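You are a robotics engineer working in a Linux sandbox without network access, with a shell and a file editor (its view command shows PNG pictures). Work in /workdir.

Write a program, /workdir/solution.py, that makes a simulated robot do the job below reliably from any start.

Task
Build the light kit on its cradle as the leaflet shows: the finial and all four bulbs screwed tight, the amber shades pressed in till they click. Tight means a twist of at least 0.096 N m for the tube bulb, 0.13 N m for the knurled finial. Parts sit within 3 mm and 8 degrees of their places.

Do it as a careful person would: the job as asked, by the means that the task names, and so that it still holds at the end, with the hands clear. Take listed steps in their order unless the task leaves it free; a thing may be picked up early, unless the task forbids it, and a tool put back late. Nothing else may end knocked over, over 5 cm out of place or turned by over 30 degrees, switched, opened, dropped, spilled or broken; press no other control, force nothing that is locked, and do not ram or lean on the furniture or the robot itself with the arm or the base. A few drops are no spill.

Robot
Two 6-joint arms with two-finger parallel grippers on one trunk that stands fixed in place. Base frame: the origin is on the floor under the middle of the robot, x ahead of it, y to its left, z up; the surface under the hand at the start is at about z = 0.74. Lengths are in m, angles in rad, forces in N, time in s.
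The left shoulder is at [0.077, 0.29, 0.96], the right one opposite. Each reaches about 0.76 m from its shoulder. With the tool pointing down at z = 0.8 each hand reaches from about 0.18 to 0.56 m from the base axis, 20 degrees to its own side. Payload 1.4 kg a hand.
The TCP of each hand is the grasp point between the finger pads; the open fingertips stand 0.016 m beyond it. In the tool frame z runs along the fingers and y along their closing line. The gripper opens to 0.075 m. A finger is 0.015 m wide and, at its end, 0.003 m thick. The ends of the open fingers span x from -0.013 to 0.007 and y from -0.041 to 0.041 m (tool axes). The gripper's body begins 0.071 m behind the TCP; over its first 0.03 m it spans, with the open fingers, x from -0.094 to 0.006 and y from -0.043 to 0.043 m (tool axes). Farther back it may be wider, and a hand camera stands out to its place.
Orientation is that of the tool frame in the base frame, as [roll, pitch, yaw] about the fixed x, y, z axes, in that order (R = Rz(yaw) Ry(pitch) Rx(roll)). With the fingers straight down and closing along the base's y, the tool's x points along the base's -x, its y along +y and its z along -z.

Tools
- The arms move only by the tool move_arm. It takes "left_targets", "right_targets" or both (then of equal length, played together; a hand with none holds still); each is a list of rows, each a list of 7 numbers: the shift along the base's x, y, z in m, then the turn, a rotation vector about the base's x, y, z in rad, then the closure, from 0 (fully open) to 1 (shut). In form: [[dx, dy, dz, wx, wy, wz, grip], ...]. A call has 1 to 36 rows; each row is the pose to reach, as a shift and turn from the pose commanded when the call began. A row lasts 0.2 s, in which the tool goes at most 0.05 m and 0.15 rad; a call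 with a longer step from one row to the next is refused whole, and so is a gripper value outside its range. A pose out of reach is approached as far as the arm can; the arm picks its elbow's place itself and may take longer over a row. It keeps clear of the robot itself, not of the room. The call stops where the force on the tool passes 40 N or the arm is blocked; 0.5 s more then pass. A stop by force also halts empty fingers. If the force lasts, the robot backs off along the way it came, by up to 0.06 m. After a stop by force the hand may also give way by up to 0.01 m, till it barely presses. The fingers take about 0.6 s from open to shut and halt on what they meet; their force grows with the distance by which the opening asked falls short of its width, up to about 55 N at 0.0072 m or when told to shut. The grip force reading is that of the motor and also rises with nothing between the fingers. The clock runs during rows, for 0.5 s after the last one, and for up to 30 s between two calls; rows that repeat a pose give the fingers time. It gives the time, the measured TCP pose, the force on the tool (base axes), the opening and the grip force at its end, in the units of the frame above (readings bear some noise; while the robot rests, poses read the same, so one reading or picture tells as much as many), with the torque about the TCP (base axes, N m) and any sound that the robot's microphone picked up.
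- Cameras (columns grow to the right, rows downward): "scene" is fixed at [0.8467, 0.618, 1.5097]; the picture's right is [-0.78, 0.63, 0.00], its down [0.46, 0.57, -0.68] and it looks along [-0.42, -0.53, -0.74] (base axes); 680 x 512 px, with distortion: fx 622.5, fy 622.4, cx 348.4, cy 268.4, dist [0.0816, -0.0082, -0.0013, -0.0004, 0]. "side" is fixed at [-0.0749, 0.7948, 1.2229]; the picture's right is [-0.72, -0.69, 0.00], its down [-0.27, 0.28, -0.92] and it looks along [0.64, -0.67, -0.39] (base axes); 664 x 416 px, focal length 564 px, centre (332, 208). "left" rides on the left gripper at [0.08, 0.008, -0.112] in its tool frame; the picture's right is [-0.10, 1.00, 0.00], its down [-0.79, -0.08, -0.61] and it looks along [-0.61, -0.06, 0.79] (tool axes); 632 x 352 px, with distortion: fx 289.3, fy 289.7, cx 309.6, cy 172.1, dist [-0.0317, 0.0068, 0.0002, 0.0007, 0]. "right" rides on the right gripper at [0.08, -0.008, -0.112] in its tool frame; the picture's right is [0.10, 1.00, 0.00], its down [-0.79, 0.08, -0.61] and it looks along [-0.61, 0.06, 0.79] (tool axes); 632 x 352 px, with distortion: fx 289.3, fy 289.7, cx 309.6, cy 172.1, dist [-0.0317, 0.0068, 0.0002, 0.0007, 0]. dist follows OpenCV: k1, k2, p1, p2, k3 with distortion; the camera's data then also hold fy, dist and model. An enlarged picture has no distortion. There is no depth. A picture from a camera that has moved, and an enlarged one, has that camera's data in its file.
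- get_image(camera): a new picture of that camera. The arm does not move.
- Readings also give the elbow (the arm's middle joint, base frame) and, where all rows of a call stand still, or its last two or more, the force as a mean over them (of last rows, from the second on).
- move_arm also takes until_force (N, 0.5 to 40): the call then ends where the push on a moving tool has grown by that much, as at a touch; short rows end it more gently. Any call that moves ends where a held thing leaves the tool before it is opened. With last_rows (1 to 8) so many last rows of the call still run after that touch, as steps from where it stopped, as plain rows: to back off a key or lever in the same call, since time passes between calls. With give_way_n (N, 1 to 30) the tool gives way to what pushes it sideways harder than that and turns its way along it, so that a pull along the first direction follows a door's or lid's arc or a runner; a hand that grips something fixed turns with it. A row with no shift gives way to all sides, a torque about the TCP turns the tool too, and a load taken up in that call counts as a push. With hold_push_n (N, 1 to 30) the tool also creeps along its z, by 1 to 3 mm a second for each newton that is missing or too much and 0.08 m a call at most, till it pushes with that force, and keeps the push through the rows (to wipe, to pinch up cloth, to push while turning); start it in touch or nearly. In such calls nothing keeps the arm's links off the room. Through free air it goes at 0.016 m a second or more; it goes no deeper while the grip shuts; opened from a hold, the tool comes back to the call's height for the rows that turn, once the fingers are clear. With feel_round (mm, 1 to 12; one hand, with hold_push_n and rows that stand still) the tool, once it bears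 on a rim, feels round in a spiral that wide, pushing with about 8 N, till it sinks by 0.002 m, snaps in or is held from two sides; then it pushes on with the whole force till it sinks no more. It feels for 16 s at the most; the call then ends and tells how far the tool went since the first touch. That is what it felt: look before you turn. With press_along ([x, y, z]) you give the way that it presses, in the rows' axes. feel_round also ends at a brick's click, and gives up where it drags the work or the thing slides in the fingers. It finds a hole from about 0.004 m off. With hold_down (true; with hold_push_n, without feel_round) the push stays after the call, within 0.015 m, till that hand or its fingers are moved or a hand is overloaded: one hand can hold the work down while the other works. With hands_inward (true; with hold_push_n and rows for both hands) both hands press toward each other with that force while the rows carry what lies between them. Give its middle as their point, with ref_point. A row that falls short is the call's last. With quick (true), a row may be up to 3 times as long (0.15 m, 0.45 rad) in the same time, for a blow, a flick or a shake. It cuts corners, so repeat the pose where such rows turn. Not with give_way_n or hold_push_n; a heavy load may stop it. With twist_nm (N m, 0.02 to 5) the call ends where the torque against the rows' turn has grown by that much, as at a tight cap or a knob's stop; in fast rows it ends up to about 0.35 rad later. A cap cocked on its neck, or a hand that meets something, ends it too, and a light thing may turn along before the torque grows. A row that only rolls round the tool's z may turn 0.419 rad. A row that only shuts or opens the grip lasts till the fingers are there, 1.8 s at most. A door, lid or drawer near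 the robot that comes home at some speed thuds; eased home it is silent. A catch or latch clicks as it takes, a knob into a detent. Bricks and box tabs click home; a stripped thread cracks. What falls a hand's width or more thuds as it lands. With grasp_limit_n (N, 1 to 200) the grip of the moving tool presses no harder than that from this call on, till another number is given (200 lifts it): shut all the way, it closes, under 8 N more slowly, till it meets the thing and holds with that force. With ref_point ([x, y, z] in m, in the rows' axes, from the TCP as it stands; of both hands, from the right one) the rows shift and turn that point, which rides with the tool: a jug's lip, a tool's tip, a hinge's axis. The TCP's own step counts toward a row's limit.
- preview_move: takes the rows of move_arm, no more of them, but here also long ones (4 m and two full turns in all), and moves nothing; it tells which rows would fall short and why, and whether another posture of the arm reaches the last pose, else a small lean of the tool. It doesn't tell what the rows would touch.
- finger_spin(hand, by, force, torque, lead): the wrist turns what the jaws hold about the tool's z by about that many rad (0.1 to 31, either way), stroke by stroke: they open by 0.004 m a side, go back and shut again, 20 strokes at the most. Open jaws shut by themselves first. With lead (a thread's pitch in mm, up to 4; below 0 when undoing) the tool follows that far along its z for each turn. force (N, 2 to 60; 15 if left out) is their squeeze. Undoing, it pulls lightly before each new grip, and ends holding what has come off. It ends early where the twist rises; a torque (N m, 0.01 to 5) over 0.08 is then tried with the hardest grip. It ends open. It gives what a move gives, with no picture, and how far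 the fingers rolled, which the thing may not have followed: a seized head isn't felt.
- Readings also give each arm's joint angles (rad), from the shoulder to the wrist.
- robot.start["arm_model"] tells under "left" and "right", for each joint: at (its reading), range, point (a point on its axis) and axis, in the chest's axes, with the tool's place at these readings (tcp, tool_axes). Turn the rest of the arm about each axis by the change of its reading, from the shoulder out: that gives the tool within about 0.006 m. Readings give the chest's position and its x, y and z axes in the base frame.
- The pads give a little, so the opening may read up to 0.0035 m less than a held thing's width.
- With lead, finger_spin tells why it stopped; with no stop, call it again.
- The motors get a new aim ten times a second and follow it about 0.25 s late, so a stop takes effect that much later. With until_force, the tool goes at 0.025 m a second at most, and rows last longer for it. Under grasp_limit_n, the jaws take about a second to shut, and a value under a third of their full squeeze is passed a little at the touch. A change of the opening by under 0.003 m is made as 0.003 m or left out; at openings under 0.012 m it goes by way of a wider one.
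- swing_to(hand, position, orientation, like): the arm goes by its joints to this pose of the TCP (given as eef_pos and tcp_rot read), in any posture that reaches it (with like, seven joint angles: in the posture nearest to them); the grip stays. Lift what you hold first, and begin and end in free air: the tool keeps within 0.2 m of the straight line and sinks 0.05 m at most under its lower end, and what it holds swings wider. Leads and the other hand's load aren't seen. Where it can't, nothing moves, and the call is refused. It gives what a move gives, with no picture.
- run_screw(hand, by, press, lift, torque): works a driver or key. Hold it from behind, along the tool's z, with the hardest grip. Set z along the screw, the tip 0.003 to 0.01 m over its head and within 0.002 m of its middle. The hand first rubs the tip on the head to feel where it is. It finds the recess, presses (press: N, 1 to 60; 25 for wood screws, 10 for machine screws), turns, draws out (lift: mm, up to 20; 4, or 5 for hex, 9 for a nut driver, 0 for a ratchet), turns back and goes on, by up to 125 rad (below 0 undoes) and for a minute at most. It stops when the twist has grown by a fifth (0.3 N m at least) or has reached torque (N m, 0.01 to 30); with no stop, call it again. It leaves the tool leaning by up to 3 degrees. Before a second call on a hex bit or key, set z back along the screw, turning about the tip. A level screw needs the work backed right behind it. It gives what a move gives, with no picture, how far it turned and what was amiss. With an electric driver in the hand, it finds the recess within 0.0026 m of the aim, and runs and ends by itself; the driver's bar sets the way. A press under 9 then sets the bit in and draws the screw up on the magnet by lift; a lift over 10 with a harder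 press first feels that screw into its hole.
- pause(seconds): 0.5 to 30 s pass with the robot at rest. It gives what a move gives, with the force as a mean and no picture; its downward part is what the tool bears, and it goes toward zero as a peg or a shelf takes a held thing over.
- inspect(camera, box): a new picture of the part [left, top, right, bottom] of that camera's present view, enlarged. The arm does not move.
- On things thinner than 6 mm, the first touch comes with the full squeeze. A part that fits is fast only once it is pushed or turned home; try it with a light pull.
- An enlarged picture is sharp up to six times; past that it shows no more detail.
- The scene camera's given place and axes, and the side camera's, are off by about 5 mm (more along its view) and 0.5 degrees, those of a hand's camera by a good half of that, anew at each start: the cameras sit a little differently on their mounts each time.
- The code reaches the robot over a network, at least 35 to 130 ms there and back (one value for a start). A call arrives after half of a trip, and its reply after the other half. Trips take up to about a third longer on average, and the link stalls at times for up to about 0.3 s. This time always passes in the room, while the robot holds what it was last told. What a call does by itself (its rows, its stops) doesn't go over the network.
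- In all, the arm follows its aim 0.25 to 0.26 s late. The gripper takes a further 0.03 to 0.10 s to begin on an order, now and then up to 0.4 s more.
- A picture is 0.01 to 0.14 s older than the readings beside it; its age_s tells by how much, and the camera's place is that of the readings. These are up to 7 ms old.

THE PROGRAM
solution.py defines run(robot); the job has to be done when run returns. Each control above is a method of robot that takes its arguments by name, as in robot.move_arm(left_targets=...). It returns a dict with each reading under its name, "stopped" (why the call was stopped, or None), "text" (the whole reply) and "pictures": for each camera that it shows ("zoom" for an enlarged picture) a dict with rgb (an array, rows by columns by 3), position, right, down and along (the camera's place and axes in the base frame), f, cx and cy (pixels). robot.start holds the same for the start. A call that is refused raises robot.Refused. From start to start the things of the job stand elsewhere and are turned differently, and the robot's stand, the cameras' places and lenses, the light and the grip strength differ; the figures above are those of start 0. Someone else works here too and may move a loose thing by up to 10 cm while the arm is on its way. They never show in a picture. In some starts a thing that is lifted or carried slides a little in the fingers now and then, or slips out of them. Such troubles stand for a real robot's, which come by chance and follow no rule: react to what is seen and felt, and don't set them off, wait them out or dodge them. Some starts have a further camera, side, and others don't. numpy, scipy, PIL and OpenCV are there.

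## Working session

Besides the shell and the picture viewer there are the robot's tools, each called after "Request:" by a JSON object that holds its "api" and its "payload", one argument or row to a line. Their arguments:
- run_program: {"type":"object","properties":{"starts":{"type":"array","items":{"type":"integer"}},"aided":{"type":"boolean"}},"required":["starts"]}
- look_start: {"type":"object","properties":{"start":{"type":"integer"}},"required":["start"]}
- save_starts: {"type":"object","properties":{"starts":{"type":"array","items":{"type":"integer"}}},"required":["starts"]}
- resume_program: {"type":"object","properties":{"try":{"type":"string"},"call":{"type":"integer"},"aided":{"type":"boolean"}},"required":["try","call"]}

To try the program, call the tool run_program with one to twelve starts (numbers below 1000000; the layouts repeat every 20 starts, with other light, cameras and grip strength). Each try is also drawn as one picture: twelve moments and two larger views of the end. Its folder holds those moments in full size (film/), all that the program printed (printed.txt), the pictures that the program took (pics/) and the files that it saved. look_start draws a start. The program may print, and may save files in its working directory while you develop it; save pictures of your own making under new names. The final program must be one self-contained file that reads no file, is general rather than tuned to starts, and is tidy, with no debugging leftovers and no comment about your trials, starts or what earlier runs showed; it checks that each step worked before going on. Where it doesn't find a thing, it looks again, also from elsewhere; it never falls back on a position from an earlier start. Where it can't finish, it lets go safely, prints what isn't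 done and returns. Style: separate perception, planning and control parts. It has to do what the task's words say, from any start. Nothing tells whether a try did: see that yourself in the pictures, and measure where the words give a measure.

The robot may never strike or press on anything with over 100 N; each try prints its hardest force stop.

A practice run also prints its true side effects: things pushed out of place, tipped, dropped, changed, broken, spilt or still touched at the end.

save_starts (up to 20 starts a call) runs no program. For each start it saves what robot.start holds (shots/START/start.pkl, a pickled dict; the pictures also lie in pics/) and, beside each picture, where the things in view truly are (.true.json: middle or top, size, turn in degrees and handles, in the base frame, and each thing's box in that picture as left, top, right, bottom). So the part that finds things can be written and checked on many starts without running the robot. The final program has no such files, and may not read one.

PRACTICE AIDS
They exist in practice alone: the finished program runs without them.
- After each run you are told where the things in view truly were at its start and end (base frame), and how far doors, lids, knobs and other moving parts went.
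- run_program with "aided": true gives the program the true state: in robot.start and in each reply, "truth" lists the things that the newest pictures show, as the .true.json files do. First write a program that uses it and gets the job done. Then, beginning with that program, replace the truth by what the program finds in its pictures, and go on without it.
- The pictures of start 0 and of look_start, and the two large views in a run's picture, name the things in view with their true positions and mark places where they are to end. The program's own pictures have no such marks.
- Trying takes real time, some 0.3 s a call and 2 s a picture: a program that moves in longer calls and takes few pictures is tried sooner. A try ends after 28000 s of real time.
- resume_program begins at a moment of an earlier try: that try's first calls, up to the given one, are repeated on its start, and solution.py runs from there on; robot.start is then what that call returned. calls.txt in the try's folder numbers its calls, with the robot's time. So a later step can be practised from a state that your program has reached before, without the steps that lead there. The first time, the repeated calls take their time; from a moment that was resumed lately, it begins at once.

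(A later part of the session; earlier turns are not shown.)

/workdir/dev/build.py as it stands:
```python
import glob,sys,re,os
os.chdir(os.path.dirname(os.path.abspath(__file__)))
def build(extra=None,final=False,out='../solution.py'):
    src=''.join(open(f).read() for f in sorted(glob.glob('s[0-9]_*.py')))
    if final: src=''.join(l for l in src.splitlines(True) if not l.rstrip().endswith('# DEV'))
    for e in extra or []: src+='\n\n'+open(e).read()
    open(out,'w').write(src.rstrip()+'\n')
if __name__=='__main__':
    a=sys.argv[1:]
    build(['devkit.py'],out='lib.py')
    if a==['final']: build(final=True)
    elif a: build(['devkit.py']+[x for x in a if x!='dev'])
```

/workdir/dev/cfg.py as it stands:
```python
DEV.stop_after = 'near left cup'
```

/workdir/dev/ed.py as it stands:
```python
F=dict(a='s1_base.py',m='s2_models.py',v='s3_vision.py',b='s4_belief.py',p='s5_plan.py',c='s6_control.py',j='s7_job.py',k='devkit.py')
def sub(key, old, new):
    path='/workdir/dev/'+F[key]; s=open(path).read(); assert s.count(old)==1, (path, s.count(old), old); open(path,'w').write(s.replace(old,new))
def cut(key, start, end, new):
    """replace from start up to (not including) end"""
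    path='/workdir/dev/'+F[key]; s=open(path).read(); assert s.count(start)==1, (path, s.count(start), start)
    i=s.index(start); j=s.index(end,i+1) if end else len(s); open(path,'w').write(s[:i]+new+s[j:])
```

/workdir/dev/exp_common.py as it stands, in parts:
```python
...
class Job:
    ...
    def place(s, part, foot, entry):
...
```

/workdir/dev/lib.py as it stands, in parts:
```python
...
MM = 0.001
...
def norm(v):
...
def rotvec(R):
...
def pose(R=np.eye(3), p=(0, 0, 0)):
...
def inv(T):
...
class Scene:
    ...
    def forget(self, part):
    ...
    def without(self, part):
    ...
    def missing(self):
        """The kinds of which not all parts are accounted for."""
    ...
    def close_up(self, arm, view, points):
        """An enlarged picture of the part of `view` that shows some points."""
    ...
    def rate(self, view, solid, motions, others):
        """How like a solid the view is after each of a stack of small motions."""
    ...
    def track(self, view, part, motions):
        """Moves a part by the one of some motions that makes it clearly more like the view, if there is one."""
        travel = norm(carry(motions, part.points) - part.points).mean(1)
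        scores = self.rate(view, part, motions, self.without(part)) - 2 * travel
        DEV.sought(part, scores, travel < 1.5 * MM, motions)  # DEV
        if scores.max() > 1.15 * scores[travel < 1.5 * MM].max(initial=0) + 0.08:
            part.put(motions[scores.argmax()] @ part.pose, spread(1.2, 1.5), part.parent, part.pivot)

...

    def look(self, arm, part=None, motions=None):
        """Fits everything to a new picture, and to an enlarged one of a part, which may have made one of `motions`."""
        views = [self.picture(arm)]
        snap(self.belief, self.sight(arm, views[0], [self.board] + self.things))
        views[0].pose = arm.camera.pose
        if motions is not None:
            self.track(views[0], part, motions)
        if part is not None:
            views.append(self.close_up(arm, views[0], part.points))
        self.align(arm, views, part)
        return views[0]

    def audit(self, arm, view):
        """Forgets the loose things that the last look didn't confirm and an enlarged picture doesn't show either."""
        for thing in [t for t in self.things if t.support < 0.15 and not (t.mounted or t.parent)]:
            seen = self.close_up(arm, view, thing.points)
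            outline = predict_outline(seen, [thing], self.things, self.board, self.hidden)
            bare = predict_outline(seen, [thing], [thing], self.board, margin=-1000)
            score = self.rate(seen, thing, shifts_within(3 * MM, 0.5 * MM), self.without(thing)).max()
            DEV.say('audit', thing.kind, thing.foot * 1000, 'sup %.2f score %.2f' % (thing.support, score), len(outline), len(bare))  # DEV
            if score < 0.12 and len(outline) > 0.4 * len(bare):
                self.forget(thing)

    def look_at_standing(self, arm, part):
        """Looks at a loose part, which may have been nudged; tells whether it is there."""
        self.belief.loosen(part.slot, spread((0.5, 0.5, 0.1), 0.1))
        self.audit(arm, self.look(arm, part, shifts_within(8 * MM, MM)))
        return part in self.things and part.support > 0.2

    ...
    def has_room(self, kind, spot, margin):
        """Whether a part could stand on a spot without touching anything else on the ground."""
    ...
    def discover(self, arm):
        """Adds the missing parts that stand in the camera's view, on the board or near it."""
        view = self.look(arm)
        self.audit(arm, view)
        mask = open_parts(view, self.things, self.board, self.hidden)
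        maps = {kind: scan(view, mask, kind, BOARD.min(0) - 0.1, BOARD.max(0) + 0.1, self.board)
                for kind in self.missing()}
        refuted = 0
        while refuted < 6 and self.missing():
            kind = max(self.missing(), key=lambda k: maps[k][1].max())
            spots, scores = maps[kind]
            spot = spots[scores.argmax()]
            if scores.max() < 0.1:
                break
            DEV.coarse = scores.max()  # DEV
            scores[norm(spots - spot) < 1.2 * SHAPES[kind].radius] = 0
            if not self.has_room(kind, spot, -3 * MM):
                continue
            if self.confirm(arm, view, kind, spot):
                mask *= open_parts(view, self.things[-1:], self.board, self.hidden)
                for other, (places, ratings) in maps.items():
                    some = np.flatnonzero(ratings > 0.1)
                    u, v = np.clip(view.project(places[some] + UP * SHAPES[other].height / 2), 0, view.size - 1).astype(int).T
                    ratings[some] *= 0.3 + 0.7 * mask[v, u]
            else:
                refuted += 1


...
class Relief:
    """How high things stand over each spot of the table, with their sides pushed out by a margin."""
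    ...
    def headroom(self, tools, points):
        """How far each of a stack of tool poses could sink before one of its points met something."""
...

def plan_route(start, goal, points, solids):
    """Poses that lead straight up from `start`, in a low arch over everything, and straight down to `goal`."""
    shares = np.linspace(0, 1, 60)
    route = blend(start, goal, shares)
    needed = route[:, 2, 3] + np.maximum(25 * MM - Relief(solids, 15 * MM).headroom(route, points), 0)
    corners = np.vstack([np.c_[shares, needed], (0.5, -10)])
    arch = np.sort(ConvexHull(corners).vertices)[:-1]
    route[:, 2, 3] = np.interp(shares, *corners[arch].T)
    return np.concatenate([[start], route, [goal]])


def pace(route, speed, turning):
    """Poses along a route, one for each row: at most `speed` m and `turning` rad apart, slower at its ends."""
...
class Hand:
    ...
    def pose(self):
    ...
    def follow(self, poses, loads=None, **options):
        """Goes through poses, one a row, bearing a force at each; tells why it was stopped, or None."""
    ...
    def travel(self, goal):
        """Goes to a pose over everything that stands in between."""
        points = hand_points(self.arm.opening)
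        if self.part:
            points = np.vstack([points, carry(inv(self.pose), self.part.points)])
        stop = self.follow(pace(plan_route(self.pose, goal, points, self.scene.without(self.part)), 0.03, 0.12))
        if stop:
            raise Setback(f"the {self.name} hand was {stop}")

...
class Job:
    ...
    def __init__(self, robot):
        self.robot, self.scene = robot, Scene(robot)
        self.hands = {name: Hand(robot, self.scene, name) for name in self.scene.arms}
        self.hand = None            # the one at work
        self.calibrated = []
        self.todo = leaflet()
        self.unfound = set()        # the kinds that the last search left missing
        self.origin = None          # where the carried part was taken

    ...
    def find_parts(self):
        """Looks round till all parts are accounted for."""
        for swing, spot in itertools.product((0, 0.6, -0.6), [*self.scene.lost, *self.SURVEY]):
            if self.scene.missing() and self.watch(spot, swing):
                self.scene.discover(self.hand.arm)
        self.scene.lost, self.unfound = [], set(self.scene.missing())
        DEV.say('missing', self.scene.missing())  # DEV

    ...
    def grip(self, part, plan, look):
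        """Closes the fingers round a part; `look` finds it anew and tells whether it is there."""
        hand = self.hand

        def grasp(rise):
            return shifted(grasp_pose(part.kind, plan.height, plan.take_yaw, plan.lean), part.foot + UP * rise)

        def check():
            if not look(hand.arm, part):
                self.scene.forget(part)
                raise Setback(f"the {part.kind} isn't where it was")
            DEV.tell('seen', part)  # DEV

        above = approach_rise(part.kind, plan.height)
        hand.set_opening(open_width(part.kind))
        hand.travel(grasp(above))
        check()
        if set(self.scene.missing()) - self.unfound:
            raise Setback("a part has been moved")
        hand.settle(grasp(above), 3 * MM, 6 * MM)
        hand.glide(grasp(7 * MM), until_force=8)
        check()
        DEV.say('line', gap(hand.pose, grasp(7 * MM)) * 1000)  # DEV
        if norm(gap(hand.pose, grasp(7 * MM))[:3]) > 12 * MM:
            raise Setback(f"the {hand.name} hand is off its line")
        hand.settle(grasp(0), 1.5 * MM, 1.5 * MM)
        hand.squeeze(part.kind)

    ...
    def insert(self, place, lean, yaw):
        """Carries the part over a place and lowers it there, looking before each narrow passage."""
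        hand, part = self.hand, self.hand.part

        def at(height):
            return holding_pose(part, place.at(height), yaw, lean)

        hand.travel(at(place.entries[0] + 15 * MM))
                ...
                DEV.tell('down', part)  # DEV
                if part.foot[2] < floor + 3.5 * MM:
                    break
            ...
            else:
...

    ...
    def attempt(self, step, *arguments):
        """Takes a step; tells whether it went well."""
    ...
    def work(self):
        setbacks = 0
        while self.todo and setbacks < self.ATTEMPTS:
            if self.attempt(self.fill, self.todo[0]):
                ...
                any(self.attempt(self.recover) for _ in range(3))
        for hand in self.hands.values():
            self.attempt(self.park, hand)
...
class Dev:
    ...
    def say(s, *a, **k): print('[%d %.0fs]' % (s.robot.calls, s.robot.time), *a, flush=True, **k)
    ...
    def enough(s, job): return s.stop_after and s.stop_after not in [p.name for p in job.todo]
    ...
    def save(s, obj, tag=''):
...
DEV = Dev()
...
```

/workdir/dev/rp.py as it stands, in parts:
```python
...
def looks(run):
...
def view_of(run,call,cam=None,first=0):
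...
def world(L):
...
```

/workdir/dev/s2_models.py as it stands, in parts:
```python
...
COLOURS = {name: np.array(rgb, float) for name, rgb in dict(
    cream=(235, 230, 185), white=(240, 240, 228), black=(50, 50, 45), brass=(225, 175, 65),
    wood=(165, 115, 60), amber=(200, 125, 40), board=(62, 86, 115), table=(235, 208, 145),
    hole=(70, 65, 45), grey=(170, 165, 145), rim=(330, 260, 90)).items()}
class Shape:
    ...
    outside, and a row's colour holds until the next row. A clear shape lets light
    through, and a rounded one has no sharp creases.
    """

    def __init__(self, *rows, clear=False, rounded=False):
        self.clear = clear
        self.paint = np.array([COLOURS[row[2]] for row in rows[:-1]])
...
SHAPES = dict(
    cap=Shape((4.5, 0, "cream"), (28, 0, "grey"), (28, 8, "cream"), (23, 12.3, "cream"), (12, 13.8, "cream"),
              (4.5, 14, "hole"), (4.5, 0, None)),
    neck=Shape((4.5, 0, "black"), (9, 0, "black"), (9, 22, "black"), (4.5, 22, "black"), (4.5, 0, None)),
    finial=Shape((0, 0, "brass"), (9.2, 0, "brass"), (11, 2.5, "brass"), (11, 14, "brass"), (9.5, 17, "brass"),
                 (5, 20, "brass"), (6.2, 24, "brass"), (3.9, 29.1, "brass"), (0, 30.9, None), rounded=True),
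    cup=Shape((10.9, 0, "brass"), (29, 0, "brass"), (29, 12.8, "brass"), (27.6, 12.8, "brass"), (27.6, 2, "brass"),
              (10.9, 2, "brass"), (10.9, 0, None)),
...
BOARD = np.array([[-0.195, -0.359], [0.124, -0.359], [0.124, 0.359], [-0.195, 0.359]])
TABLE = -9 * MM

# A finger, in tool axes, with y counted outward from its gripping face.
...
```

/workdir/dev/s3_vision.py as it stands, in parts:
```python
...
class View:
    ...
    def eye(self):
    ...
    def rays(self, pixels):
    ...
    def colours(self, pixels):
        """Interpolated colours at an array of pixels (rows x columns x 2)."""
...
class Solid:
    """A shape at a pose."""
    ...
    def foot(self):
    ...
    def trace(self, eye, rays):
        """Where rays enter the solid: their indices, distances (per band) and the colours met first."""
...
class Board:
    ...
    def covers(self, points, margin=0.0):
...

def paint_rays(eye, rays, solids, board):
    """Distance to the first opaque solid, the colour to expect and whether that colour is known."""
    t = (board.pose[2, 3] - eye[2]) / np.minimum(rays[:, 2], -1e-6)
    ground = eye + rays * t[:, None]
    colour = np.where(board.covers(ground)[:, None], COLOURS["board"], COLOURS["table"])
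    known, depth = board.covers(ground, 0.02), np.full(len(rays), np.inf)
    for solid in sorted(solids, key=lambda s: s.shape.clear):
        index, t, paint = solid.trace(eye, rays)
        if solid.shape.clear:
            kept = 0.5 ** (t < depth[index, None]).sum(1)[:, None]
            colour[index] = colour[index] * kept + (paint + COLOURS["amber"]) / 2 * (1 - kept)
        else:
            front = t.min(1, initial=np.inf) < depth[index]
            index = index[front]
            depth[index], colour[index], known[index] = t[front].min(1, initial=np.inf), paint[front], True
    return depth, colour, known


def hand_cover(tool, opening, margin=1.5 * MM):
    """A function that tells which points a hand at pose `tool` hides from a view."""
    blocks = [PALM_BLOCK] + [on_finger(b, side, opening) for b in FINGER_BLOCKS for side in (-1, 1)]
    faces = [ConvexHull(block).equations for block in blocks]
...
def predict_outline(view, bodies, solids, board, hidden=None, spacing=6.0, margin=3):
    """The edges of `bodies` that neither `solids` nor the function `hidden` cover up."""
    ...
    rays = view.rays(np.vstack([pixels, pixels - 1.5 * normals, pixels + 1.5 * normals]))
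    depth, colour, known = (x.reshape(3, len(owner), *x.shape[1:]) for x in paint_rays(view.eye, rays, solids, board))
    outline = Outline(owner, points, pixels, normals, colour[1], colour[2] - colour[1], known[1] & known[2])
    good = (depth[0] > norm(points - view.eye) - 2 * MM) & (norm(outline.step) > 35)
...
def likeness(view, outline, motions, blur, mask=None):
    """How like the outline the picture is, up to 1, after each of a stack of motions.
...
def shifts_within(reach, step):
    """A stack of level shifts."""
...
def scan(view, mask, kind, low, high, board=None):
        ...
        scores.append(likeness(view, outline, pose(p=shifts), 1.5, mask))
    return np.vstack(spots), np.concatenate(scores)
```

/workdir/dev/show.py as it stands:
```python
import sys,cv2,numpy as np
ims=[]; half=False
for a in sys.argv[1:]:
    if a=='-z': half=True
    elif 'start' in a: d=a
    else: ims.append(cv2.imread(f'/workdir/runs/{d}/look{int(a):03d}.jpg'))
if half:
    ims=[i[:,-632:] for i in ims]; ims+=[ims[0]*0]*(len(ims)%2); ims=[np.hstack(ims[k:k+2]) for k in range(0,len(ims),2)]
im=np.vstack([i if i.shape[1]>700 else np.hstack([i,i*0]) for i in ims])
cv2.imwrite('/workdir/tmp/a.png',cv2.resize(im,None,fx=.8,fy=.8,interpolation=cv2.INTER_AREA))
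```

Request:
{"api": "run_program", "payload": {
  "starts": [12,15,17]
}}

```text
start 12: the program ran to its end; ended at 152 s after 151 calls; force stops 0; side effects: none; picture: runs/021_start12/film.png
truly, at the start (base frame, m): shade cup middle [0.593, -0.02, 0.755], turned -90.0 degrees; socket sleeve middle [0.413, 0.47, 0.766], turned -90.0 degrees; shade cup middle [0.593, -0.11, 0.755], turned -90.0 degrees; socket sleeve middle [0.413, 0.412, 0.766], turned -90.0 degrees; shade cup middle [0.503, -0.02, 0.755], turned -90.0 degrees; socket sleeve middle [0.413, 0.354, 0.766], turned -90.0 degrees; shade cup middle [0.503, -0.11, 0.755], turned -90.0 degrees; socket sleeve middle [0.413, 0.296, 0.766], turned -90.0 degrees; center cap middle [0.383, 0.16, 0.756], turned -90.0 degrees; finial neck middle [0.383, 0.228, 0.76], turned -90.0 degrees; tube bulb middle [0.413, 0.035, 0.79], turned 90.0 degrees; amber shade middle [0.593, 0.43, 0.799], turned 90.0 degrees; tube bulb middle [0.413, -0.028, 0.79], turned 90.0 degrees; amber shade middle [0.593, 0.335, 0.799], turned 90.0 degrees; tube bulb middle [0.413, -0.091, 0.79], turned 90.0 degrees; amber shade middle [0.498, 0.43, 0.799], turned 90.0 degrees
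truly, at the end (base frame, m): shade cup middle [0.593, -0.02, 0.755], turned -90.0 degrees; socket sleeve middle [0.413, 0.47, 0.766], turned -90.0 degrees; shade cup middle [0.593, -0.11, 0.755], turned -90.0 degrees; socket sleeve middle [0.413, 0.412, 0.766], turned -90.0 degrees; shade cup middle [0.503, -0.02, 0.755], turned -90.0 degrees; socket sleeve middle [0.413, 0.354, 0.766], turned -90.0 degrees; shade cup middle [0.503, -0.11, 0.755], turned -90.0 degrees; socket sleeve middle [0.413, 0.296, 0.766], turned -90.0 degrees; center cap middle [0.524, 0.16, 0.808], turned -85.0 degrees; finial neck middle [0.383, 0.228, 0.76], turned -90.0 degrees; tube bulb middle [0.413, 0.035, 0.79], turned 90.0 degrees; amber shade middle [0.593, 0.43, 0.799], turned 90.0 degrees; tube bulb middle [0.413, -0.028, 0.79], turned 90.0 degrees; amber shade middle [0.593, 0.335, 0.799], turned 90.0 degrees; tube bulb middle [0.413, -0.091, 0.79], turned 90.0 degrees; amber shade middle [0.498, 0.43, 0.799], turned 90.0 degrees
151 calls 152 s; 1 done; Setback: the neck isn't where it was Setback: a part has been moved Setback: a part has been moved Setback: a part has been moved Setback: a part has been moved Setback: a part has been moved Setback: a part has been moved Not done: neck, finial, far right cup, far left cup, near right cup, near left cup, far right sleeve

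start 15: the program ran to its end; ended at 164 s after 154 calls; force stops 0; side effects: none; picture: runs/021_start15/film.png
truly, at the start (base frame, m): shade cup middle [0.593, -0.02, 0.755], turned -90.0 degrees; socket sleeve middle [0.413, 0.47, 0.766], turned -90.0 degrees; shade cup middle [0.593, -0.11, 0.755], turned -90.0 degrees; socket sleeve middle [0.413, 0.412, 0.766], turned -90.0 degrees; shade cup middle [0.503, -0.02, 0.755], turned -90.0 degrees; socket sleeve middle [0.413, 0.354, 0.766], turned -90.0 degrees; shade cup middle [0.503, -0.11, 0.755], turned -90.0 degrees; socket sleeve middle [0.413, 0.296, 0.766], turned -90.0 degrees; center cap middle [0.383, 0.16, 0.756], turned -90.0 degrees; finial neck middle [0.383, 0.228, 0.76], turned -90.0 degrees; tube bulb middle [0.413, 0.035, 0.79], turned 90.0 degrees; amber shade middle [0.593, 0.43, 0.799], turned 90.0 degrees; tube bulb middle [0.413, -0.028, 0.79], turned 90.0 degrees; amber shade middle [0.593, 0.335, 0.799], turned 90.0 degrees; tube bulb middle [0.413, -0.091, 0.79], turned 90.0 degrees; amber shade middle [0.498, 0.43, 0.799], turned 90.0 degrees
truly, at the end (base frame, m): shade cup middle [0.593, -0.02, 0.755], turned -90.0 degrees; socket sleeve middle [0.413, 0.47, 0.766], turned -90.0 degrees; shade cup middle [0.593, -0.11, 0.755], turned -90.0 degrees; socket sleeve middle [0.413, 0.412, 0.766], turned -90.0 degrees; shade cup middle [0.503, -0.02, 0.755], turned -90.0 degrees; socket sleeve middle [0.413, 0.354, 0.766], turned -90.0 degrees; shade cup middle [0.503, -0.11, 0.755], turned -90.0 degrees; socket sleeve middle [0.413, 0.296, 0.766], turned -90.0 degrees; center cap middle [0.524, 0.16, 0.808], turned -80.0 degrees; finial neck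 middle [0.383, 0.228, 0.76], turned -90.0 degrees; tube bulb middle [0.413, 0.035, 0.79], turned 90.0 degrees; amber shade middle [0.593, 0.43, 0.799], turned 90.0 degrees; tube bulb middle [0.413, -0.028, 0.79], turned 90.0 degrees; amber shade middle [0.593, 0.335, 0.799], turned 90.0 degrees; tube bulb middle [0.413, -0.091, 0.79], turned 90.0 degrees; amber shade middle [0.498, 0.43, 0.799], turned 90.0 degrees
154 calls 164 s; 1 done; Setback: the neck isn't where it was Setback: a part has been moved Setback: a part has been moved Setback: a part has been moved Setback: a part has been moved Setback: a part has been moved Setback: a part has been moved Not done: neck, finial, far right cup, far left cup, near right cup, near left cup, far right sleeve

start 17: the program ran to its end; ended at 233 s after 176 calls; force stops 0; side effects: none; picture: runs/021_start17/film.png
truly, at the start (base frame, m): shade cup middle [0.593, -0.02, 0.755], turned -90.0 degrees; socket sleeve middle [0.413, 0.47, 0.766], turned -90.0 degrees; shade cup middle [0.593, -0.11, 0.755], turned -90.0 degrees; socket sleeve middle [0.413, 0.412, 0.766], turned -90.0 degrees; shade cup middle [0.503, -0.02, 0.755], turned -90.0 degrees; socket sleeve middle [0.413, 0.354, 0.766], turned -90.0 degrees; shade cup middle [0.503, -0.11, 0.755], turned -90.0 degrees; socket sleeve middle [0.413, 0.296, 0.766], turned -90.0 degrees; center cap middle [0.383, 0.16, 0.756], turned -90.0 degrees; finial neck middle [0.383, 0.228, 0.76], turned -90.0 degrees; tube bulb middle [0.413, 0.035, 0.79], turned 90.0 degrees; amber shade middle [0.593, 0.43, 0.799], turned 90.0 degrees; tube bulb middle [0.413, -0.028, 0.79], turned 90.0 degrees; amber shade middle [0.593, 0.335, 0.799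], turned 90.0 degrees; tube bulb middle [0.413, -0.091, 0.79], turned 90.0 degrees; amber shade middle [0.498, 0.43, 0.799], turned 90.0 degrees
truly, at the end (base frame, m): shade cup middle [0.593, -0.02, 0.755], turned -90.0 degrees; socket sleeve middle [0.413, 0.47, 0.766], turned -90.0 degrees; shade cup middle [0.593, -0.11, 0.755], turned -90.0 degrees; socket sleeve middle [0.413, 0.412, 0.766], turned -90.0 degrees; shade cup middle [0.503, -0.02, 0.755], turned -90.0 degrees; socket sleeve middle [0.413, 0.354, 0.766], turned -90.0 degrees; shade cup middle [0.503, -0.11, 0.755], turned -90.0 degrees; socket sleeve middle [0.413, 0.296, 0.766], turned -90.0 degrees; center cap middle [0.524, 0.161, 0.808], turned -85.0 degrees; finial neck middle [0.523, 0.16, 0.826], turned -100.0 degrees; tube bulb middle [0.413, 0.035, 0.79], turned 90.0 degrees; amber shade middle [0.593, 0.43, 0.799], turned 90.0 degrees; tube bulb middle [0.413, -0.028, 0.79], turned 90.0 degrees; amber shade middle [0.593, 0.335, 0.799], turned 90.0 degrees; tube bulb middle [0.413, -0.091, 0.79], turned 90.0 degrees; amber shade middle [0.498, 0.43, 0.799], turned 90.0 degrees
176 calls 233 s; 2 done; Setback: the neck isn't where it was Setback: the finial isn't where it was Setback: no finial is within reach Setback: no finial is within reach Setback: no finial is within reach Setback: no finial is within reach Setback: no finial is within reach Setback: no finial is within reach Not done: finial, far right cup, far left cup, near right cup, near left cup, far right sleeve, far
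```

```bash
cd /workdir/runs && cut -c1-120 021_start15/log.txt | sed -e 's/tilt \[[^]]*\]//' | head -88; echo; grep -A3 -e "PLAN neck" -e "PLAN finial" 021_start17/log.txt | cut -c1-140
```

```text
[3 5s] kit 0.47502452161029524 0.48467504342469475 [0.52 0.17 0.75] [0. 0. 3.]
[24 22s] mount [-0.53  0.83  0.96 -3.17 -2.15 -0.61]
[27 24s] confirm cap 0.52 0.56 [-140.   -0.    0.]
[27 24s]    fitted #7 cap [-139.9   -0.     0. ]  sup 0.84
[28 24s] confirm sleeve 0.44 0.71 [-110.  194.    0.]
[28 24s]    fitted #8 sleeve [-110.   193.9   -0.1]  sup 0.98
[29 24s] confirm sleeve 0.39 0.65 [-110.  136.    0.]
[29 24s]    fitted #9 sleeve [-110.   135.9   -0. ]  sup 0.94
[30 24s] confirm shade 0.36 0.36 [-26. 175.   0.]
[30 24s]    fitted #10 shade [-25.4 174.9  -0.3]  sup 0.86
[31 24s] confirm cup 0.35 0.52 [  70. -180.    0.]
[31 24s]    fitted #11 cup [  70.3 -180.4   -0.1]  sup 0.87
[32 24s] confirm neck 0.33 0.25 [-244.  -23.   -9.]
[32 24s]    fitted #12 neck [-243.9  -23.6   -9. ]  sup 0.70
[33 24s] confirm shade 0.32 0.32 [-25. 270.   0.]
[33 24s]    fitted #13 shade [-25.4 269.8  -0.1]  sup 0.77
[34 24s] confirm finial 0.32 0.30 [-140.  -68.    0.]
[34 24s]    fitted #14 finial [-140.   -68.2    0.1]  sup 0.68
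[35 24s] confirm bulb 0.24 0.21 [-108. -321.    0.]
[35 24s]    fitted #15 bulb [-109.4 -315.3    2.8]  sup 0.75
[36 24s] confirm shade 0.23 0.30 [ 69. 175.   0.]
[36 24s]    fitted #16 shade [ 69.2 174.8  -0.3]  sup 0.78
[37 24s] confirm bulb 0.22 0.54 [-127.  235.    0.]
[37 24s]    fitted #17 bulb [-128.   233.3    3. ]  sup 0.82
[38 24s] confirm bulb 0.21 0.37 [-108. -257.    0.]
[38 24s]    fitted #18 bulb [-109.6 -252.     2.9]  sup 0.73
[39 24s] confirm bulb 0.19 0.32 [-108. -193.    0.]
[39 24s]    fitted #19 bulb [-109.6 -188.8    3. ]  sup 0.76
[40 24s] confirm shade 0.18 0.31 [ 69. 270.   0.]
[40 24s]    fitted #20 shade [ 70.1 270.4   0.1]  sup 0.55
[41 24s] confirm sleeve 0.17 0.14 [174. -42.  -9.]
[42 24s] confirm cup 0.15 0.09 [214. 218.  -9.]
[43 24s] confirm cup 0.14 0.08 [205. -45.  -9.]
[44 24s] confirm sleeve 0.14 0.04 [-191. -305.    0.]
[45 24s] confirm sleeve 0.13 0.06 [146. -68.  -9.]
[46 24s] confirm sleeve 0.13 0.17 [-247. -410.   -9.]
[46 24s]    fitted #21 sleeve [-247.9 -405.    -9.1]  sup 0.48
[47 24s] confirm sleeve 0.13 0.06 [145. -20.  -9.]
[49 42s] look 22 left 810 pts 0.79 bulb0.11
[50 42s] audit bulb [-128.09  233.27    2.97] sup 0.11 score -0.02 144 155
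[51 42s] confirm sleeve 0.54 0.70 [-110.  310.    0.]
[51 42s]    fitted #23 sleeve [-110.6  309.5   -0.1]  sup 0.96
[52 42s] confirm bulb 0.22 0.26 [-253.  461.   -9.]
[52 42s]    fitted #24 bulb [-253.   459.8   -6. ]  sup 0.80
[53 42s] confirm cup 0.11 0.13 [ -21. -180.    0.]
[54 42s] confirm cup 0.11 0.08 [188. 164.  -9.]
[56 51s] look 25 left 457 pts 0.76 sleeve0.20
[57 51s] confirm cup 0.44 0.38 [ -20. -270.    0.]
[57 51s]    fitted #26 cup [ -19.8 -270.7   -0. ]  sup 0.82
[58 51s] confirm cup 0.35 0.51 [  70. -270.    0.]
[58 51s]    fitted #27 cup [  70.3 -270.4   -0.2]  sup 0.81
[59 51s] confirm cup 0.26 0.48 [ -20. -180.    0.]
[59 51s]    fitted #28 cup [ -20.  -180.3   -0. ]  sup 0.85
[59 51s] missing []
[59 51s] PLAN cap left [-140.   -0.] c0.18 0.005 [  20.  -25.  -15. -105.   70.]
[62 57s] seen #29 cap [-140.1   -0.1    0.1]  sup 0.86
[66 61s] seen #30 cap [-140.1   -0.3    0.2]  sup 0.81
[66 61s] line [-1.99 -0.25 -3.52  2.49  4.92 -3.82]
[72 67s] held #31 cap [-143.4    0.1   32.9]  sup 0.84
[84 78s] over #33 cap [ -0.    0.5 104.4]  sup 0.68
[85 81s] l 6 rows [-3.64  0.5  70.4 ] F [ 0.5 -0.2 -0.4] T [-0.03  0.05  0.04] w 55.0 g 17 {'until_force': 4} stopped in
[85 81s] down #33 cap [ 0.9 -0.7 52.6]  sup 0.68
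[89 83s] released #34 cap [ 0.6 -0.1 52.3]  sup 0.71
Done: cap
[89 83s] checkpoint 
[89 83s] PLAN neck left [-244.  -24.] c0.18 0.013000000000000001 [  20.  -35.  -15. -105.   70.]
[92 87s] look 35 left 533 pts 0.41 neck0.01 sleeve0.11 cup0.21
[93 87s] audit neck [-244.    -23.68   -9.02] sup 0.01 score 0.10 142 142
[94 87s] audit sleeve [-247.9  -404.69   -9.11] sup 0.11 score 0.05 120 120
Setback: the neck isn't where it was
[99 93s] audit holder [-126.75  234.75    0.  ] sup 0.03 score -0.07 116 116
[100 93s] confirm neck 0.44 0.54 [-141.   68.    0.]
[100 93s]    fitted #37 neck [-140.    67.9   -0. ]  sup 0.99
[101 93s] confirm sleeve 0.42 0.69 [-110.  252.    0.]
[101 93s]    fitted #38 sleeve [-110.1  251.8   -0. ]  sup 1.00
[101 93s] missing []
[101 93s] PLAN neck left [-140.   68.] c0.18 0.013000000000000001 [  20.  -10.  -15. -105.   70.]
[104 98s] look 39 left 858 pts 0.79 cup0.00
[105 98s] audit cup [ -19.89 -270.49    0.04] sup 0.00 score -0.05 201 252
[105 98s] seen #39 neck [-140.    67.8   -0. ]  sup 1.00
Setback: a part has been moved
[110 105s] confirm cup 0.36 0.30 [ -20. -270.    0.]
[110 105s]    fitted #41 cup [ -19.9 -270.4   -0. ]  sup 0.82
[110 105s] missing []
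[110 105s] PLAN neck left [-140.   68.] c0.18 0.013000000000000001 [  20.  -10.  -15. -105.   70.]
[113 110s] look 42 left 811 pts 0.80 cup0.00
[114 110s] audit cup [ -19.86 -270.44   -0.04] sup 0.00 score -0.08 186 243
[114 110s] seen #42 neck [-140.    67.9   -0.1]  sup 1.00

[85 84s] PLAN neck left [-243.  -30.] c0.12 0.013000000000000001 [  15.  -40.  -20. -120.   95.]
[88 88s] look 40 left 426 pts 0.45 neck0.04
[89 88s] audit neck [-243.12  -29.61   -8.97] sup 0.04 score 0.13 137 137
Setback: the neck isn't where it was
--
[94 93s] PLAN neck left [-140.   68.] c0.19 0.013000000000000001 [  20.  -10.  -20. -120.   80.]
[97 97s] seen #43 neck [-139.9   67.9   -0.2] tilt [0. 0.] sup 1.00
[101 101s] seen #44 neck [-139.8   67.8   -0.1] tilt [0. 0.] sup 0.98
[101 101s] line [-1.66 -1.83  0.13 -1.51 -1.17 -9.52]
--
[123 122s] PLAN finial left [-140.  -68.] c0.74 0.009000000000000001 [  25.  -35.  -20. -115.   75.]
[126 126s] seen #49 finial [-140.   -68.1    0.1] tilt [0. 0.] sup 0.66
[130 130s] seen #50 finial [-140.   -68.3    0.2] tilt [0. 0.] sup 0.46
[130 130s] line [-0.16  0.42 -1.58  4.77  6.66 -0.53]
--
[154 158s] PLAN finial left [0. 0.] c0.60 0.009000000000000001 [  20.  -20.  -20. -120.   85.]
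Setback: the finial isn't where it was
[162 168s] confirm finial 0.30 0.26 [230. 127.  -9.]
[162 168s]    fitted #57 finial [230.6 126.4  -9. ] tilt [ 0. -0.] sup 0.61
```

```bash
cd /workdir; grep -A16 "held.*finial" runs/021_start17/log.txt | cut -c1-160 | head -18; python3 dev/show.py -z 021_start15 12 17 24 39 021_start17 55 57
```

```text
[136 135s] held #51 finial [-140.8  -67.8   33.9] tilt [ 0.9 -0.6] sup 0.63
[138 140s] JUMP finial 0.17>-0.06 [  2.     7.12  -5.42 269.05 -74.8   -0.1 ]
[139 140s] look 52 left 988 pts 0.73 shade0.17
[146 147s] over #53 finial [  0.5   0.7 101. ] tilt [ 0.1 -0. ] sup 0.35
[147 148s] l 1 rows [ -2.23  -5.47 118.61] F [0.3 1.1 0.3] T [ 0.03  0.01 -0.05] w 20.8 g 54 {'until_force': 4} stopped in row 1 (left hand): the force on the t
[147 148s] down #53 finial [-1.5  1.2 90.4] tilt [0.3 0. ] sup 0.35
[154 158s] look 54 left 1012 pts 0.64 finial0.03
[154 158s] released #54 finial [ 0.   0.  95.5] tilt [0. 0.] sup 0.03
[154 158s] PLAN finial left [0. 0.] c0.60 0.009000000000000001 [  20.  -20.  -20. -120.   85.]
Setback: the finial isn't where it was
[162 168s] confirm finial 0.30 0.26 [230. 127.  -9.]
[162 168s]    fitted #57 finial [230.6 126.4  -9. ] tilt [ 0. -0.] sup 0.61
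[162 168s] missing []
Setback: no finial is within reach
Setback: no finial is within reach
Setback: no finial is within reach
Setback: no finial is within reach
```

View /workdir/tmp/a.png

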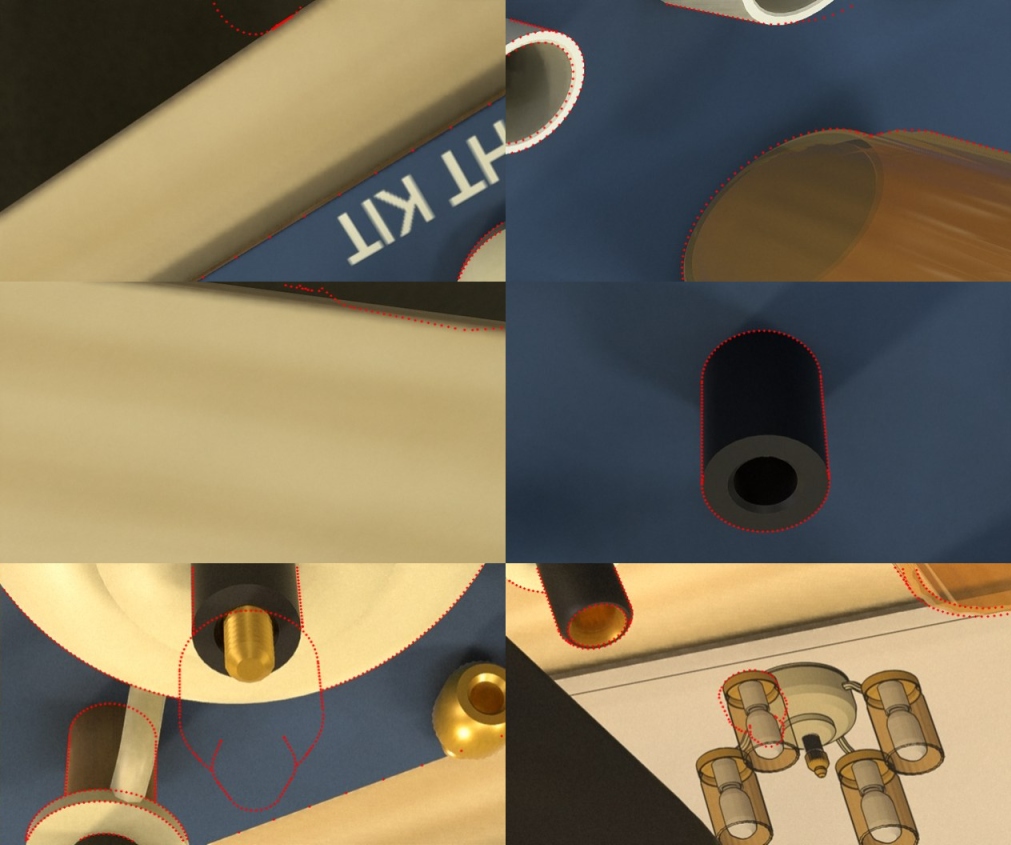

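```bash
cd /workdir; python3 dev/show.py -z 021_start17 50 51 52 53
```

```text
(no output)
```

View /workdir/tmp/a.png

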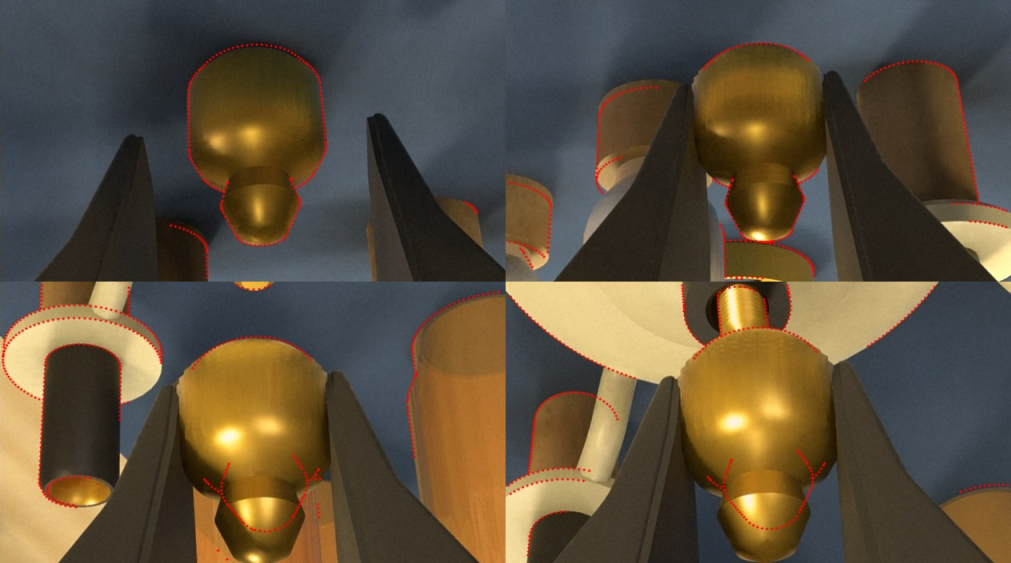

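```bash
cd /workdir/dev; cat > t.py <<'EOF'
from rp import *
run='021_start17'; LL={L['n']:L for L in looks(run)}
A,L=LL[51],LL[52]; solids,board,hid=world(L); s=solids[L['part']]
s.pose=L['cam']@inv(A['cam'])@A['things'][A['part']][1]
ims=[]
for c in L['calls']:
    v=view_of(run,c,L['cam']); a=max(1.5,.8*MM*v.f[0]/norm(s.middle-v.eye))
    o=predict_outline(v,[s],solids,board,hid,spacing=4.); print(len(o),a,likeness(v,o,np.eye(4)[None],a))
    b,af=(v.colours((o.pixels+sd*a*o.normals)[None])[0] for sd in(-1,1))
    if len(o)<40: print(np.c_[o.pixels,o.known,o.before,o.step,b,af-b].round().astype(int))
    im=v.rgb.astype(np.uint8); k=1
    if len(o)<40: im=cv2.resize(im[60:236,150:466],None,fx=2,fy=2); o.pixels=(o.pixels-(150,60))*2+.5
    for p in o.pixels: cv2.circle(im,p.round().astype(int).tolist(),1,(255,0,0),-1)
    ims.append(im)
cv2.imwrite('../tmp/a.png',np.hstack(ims)[:,:,::-1])
EOF
python3 t.py
```

```text
38 1.6136405985786733 [-0.06]
[[ 310  121    1   62   86  115   26  -17  -89   66   64   57   95   57   -8]
 [ 306  121    1   62   86  115   26  -17  -89   69   66   58   96   58   -9]
 [ 303  122    1   62   86  115   26  -17  -89   67   64   58  100   63   -7]
 [ 299  123    1   62   86  115   76   22  -75   62   61   60   96   60   -9]
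 [ 297  125    1   62   86  115   76   22  -75   62   63   62   84   48  -13]
 [ 324  124    1   62   86  115   76   22  -75   63   65   67   63   29  -21]
 [ 322  122    1   62   86  115   76   22  -75   63   64   64   74   39  -18]
 [ 318  121    1   62   86  115   27  -17  -89   66   65   62   82   45  -16]
 [ 314  121    1   62   86  115   26  -17  -89   66   64   60   90   53  -12]
 [ 326  125    1  139  108   40  -77  -22   75  117   90   43  -53  -23   24]
 [ 328  126    1  139  108   40  -77  -22   75  111   86   43  -47  -19   22]
 [ 295  127    1   62   86  115   76   22  -75   69   66   62   77   43  -15]
 [ 293  128    1   62   86  115   77   22  -75   71   67   61   75   40  -15]
 [ 296  165    1  137   97   53   74   66    8  152  103   49  -85  -63  -42]
 [ 299  167    1  137   97   53   74   66    8  167  110   49  -77  -49  -29]
 [ 327  165    1  137   97   53   74   67    8  132   87   50  -44  -23  -26]
 [ 329  164    1  112   94   74   99   70  -13  128   90   45  -48  -33  -26]
 [ 331  162    1  112   94   74   99   70  -13  113   82   45  -43  -33  -29]
 [ 323  165    1  114   89   33   97   75   28   67   45    7   31   25   25]
 [ 325  169    1  174  135   50  -26  -37   -8   82   53   13   46   28   31]
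 [ 302  167    1  211  164   61  -97  -75  -28  110   77   31  -31  -25  -25]
 [ 301  170    1  137   97   53   37   38   -3  160  106   48  -92  -64  -44]
 [ 300  174    1  137   97   53   37   38   -3  165  110   47  -99  -70  -43]
 [ 326  172    1  149   99   43   25   36    8  133   86   44  -55  -36  -34]
 [ 325  174    1  174  136   50  -19  -35  -13   79   50   10   59   35   34]
 [ 324  178    1  174  136   50  -18  -35  -13   87   56   10   61   36   34]
 [ 322  181    1  174  135   50  -18  -35  -13   89   57   12   62   35   29]
 [ 301  176    1  137   97   53   37   38   -3  170  115   52 -104  -72  -47]
 [ 303  179    1  137   97   53   37   38   -3  173  115   51  -99  -69  -45]
 [ 305  182    1  137   97   53   37   38   -3  183  122   53  -95  -65  -44]
 [ 307  184    1  137   97   53   80   71   10  190  124   52  -76  -47  -33]
 [ 310  185    1  149   99   43   67   69   20  181  116   46   -4   19   13]
 [ 318  185    1  156  100   38   61   68   25  173  109   47  -67  -39  -30]
 [ 321  184    1  156  100   38   61   69   25  162   99   43  -68  -40  -30]
 [ 315  185    1  217  169   63  -61  -68  -25  126   86   24   49   24   22]
 [ 314  186    1  217  168   63  -61  -68  -25  147  105   36   31    8   12]
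 [ 312  186    1  156  100   38   61   68   25  182  117   48   11   31   20]
 [ 313  186    1  156  100   38   61   68   25  181  116   48  -15    7    0]]
138 7.0056432485821425 [-0.14]Traceback (most recent call last):
  File "/workdir/dev/t.py", line 15, in <module>
    cv2.imwrite('../tmp/a.png',np.hstack(ims)[:,:,::-1])
                               ~~~~~~~~~^^^^^
    return _nx.concatenate(arrs, 1, dtype=dtype, casting=casting)
           ~~~~~~~~~~~~~~~^^^^^^^^^^^^^^^^^^^^^^^^^^^^^^^^^^^^^^^
ValueError: all the input array dimensions except for the concatenation axis must match exactly, but along dimension 0, the array at index 0 has size 352 and the array at index 1 has size 351
```

View /workdir/tmp/a.png

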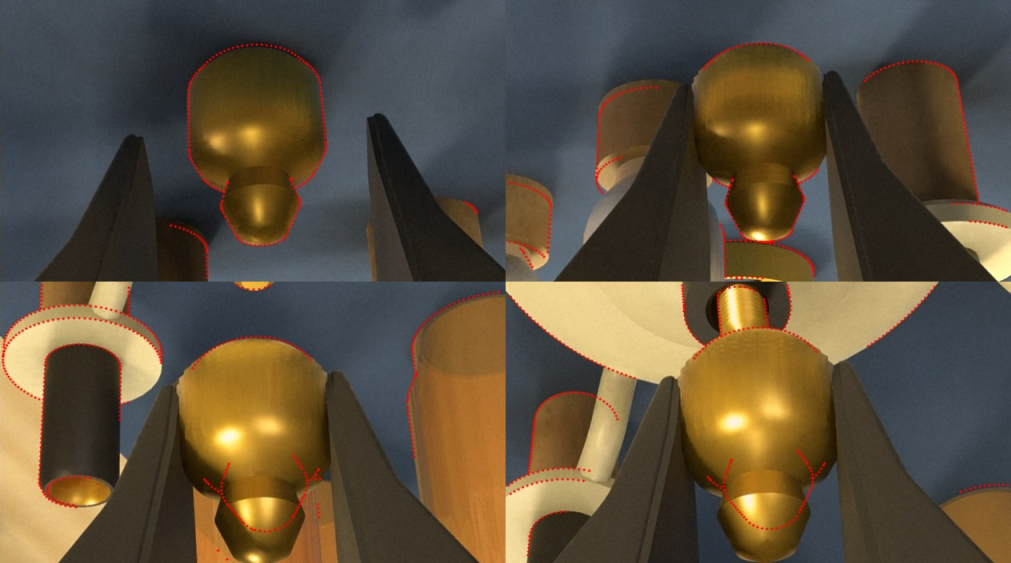

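```bash
cd /workdir/dev && python3 - <<'EOF'
from ed import *
sub('m',"through, and a rounded one has no sharp creases.","through, a shiny one mirrors its surroundings, and a rounded one has no creases.")
sub('m',"clear=False, rounded=False):\n        self.clear = clear","clear=False, shiny=False, rounded=False):\n        self.clear, self.shiny = clear, shiny")
sub('m',"(0, 30.9, None), rounded=True)","(0, 30.9, None),\n                 shiny=True, rounded=True)")
sub('m',"TABLE = -9 * MM\n","GROUND = BOARD.min(0) - 0.05, BOARD.max(0) + (0.015, 0.08)    # free table; the leaflet stands behind it\nTABLE = -9 * MM\n")
cut('v','''def paint_rays''','''def hand_cover''','''def paint_rays(eye, rays, solids, board):
    """Distance to the first opaque solid, the colour to expect, and how sure that is, from -2 to 2."""
    t = (board.pose[2, 3] - eye[2]) / np.minimum(rays[:, 2], -1e-6)
    ground = eye + rays * t[:, None]
    colour = np.where(board.covers(ground)[:, None], COLOURS["board"], COLOURS["table"])
    sure = np.select([board.covers(ground), board.covers(ground, 0.02)], [2, 1], -2)
    depth = np.full(len(rays), np.inf)
    for solid in sorted(solids, key=lambda s: s.shape.clear):
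        index, t, paint = solid.trace(eye, rays)
        if solid.shape.clear:
            kept = 0.5 ** (t < depth[index, None]).sum(1)[:, None]
            colour[index] = colour[index] * kept + (paint + COLOURS["amber"]) / 2 * (1 - kept)
            sure[index] = np.minimum(sure[index], 1)
        else:
            front = t.min(1, initial=np.inf) < depth[index]
            index = index[front]
            depth[index], colour[index], sure[index] = t[front].min(1, initial=np.inf), paint[front], not solid.shape.shiny
    return depth, colour, sure


''')
sub('v',"    depth, colour, known = (x.reshape","    depth, colour, sure = (x.reshape")
sub('v',"known[1] & known[2])","sure[1] + sure[2] >= 2)")
sub('b',"BOARD.min(0) - 0.1, BOARD.max(0) + 0.1, self.board)\n                for kind in self.missing()}","*GROUND, self.board) for kind in self.missing()}")
sub('v',"    return np.vstack(spots), np.concatenate(scores)","    spots, scores = np.vstack(spots), np.concatenate(scores)\n    return spots, scores * (spots[:, :2] < high).all(1)")
sub('b','''    def look(self, arm, part=None''','''    def in_view(self, view, solid, others):
        """The share of a solid's outline that a view can show."""
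        whole = predict_outline(view, [solid], [solid], self.board, margin=-2000)
        return len(predict_outline(view, [solid], others + [solid], self.board, self.hidden)) / max(len(whole), 1)

    def look(self, arm, part=None''')
cut('b','''            seen = self.close_up(arm, view, thing.points)''','''    def look_at_standing''','''            if self.in_view(view, thing, self.without(thing)) > 0.6:
                seen = self.close_up(arm, view, thing.points)
                score = self.rate(seen, thing, shifts_within(3 * MM, 0.5 * MM), self.without(thing)).max()
                DEV.say('audit', thing.kind, thing.foot * 1000, 'sup %.2f score %.2f' % (thing.support, score))  # DEV
                if score < 0.12:
                    self.forget(thing)

''')
sub('b','''            if not self.has_room(kind, spot, -3 * MM):
''','''            if not self.has_room(kind, spot, -3 * MM) or self.in_view(view, Solid(kind, pose(p=spot)), self.things) < 0.6:
''')
sub('b','''        scores = self.rate(view, part, motions, self.without(part)) - 2 * travel
''','''        scores = self.rate(view, part, motions, self.without(part)) - 2 * travel - 0.4 * norm(rotvec(motions[:, :3, :3]))
''')
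sub('p','''def plan_route(start, goal, points, solids):
    """Poses that lead straight up from `start`, in a low arch over everything, and straight down to `goal`."""''','''def plan_route(start, goal, points, relief):
    """Poses that lead straight up from `start`, in a low arch over a relief, and straight down to `goal`."""''')
sub('p',"Relief(solids, 15 * MM).headroom(route, points)","relief.headroom(route, points)")
sub('c','''        stop = self.follow(pace(plan_route(self.pose, goal, points, self.scene.without(self.part)), 0.03, 0.12))''','''        relief = Relief(self.scene.without(self.part), 15 * MM)
        relief.top = np.maximum(relief.top, max((SHAPES[kind].height for kind in self.scene.missing()), default=TABLE))
        stop = self.follow(pace(plan_route(self.pose, goal, points, relief), 0.03, 0.12))''')
sub('j',"if set(self.scene.missing()) - self.unfound:","if self.scene.missing() and not self.setbacks:")
sub('j',"        self.unfound = set()        # the kinds that the last search left missing\n","        self.setbacks = 0           # at the present place\n")
sub('j',"        self.scene.lost, self.unfound = [], set(self.scene.missing())\n","        self.scene.lost = []\n")
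cut('j',"        setbacks = 0\n        while","        for hand in self.hands.values():","""        while self.todo and self.setbacks < self.ATTEMPTS:
            if self.attempt(self.fill, self.todo[0]):
                print("Done:", self.todo.pop(0).name)
                self.setbacks = 0
                DEV.save(self)  # DEV
                if DEV.enough(self): return  # DEV
            else:
                self.setbacks += 1
                any(self.attempt(self.recover) for _ in range(3))
""")
sub('j',"                if part.foot[2] < floor + 3.5 * MM:","                if abs(part.foot[2] - floor) < 3.5 * MM or floor > part.foot[2] > place.rest:")
EOF
cd .. && python3 dev/build.py dev cfg.py && python3 -c "import solution"
```

```text
(no output)
```

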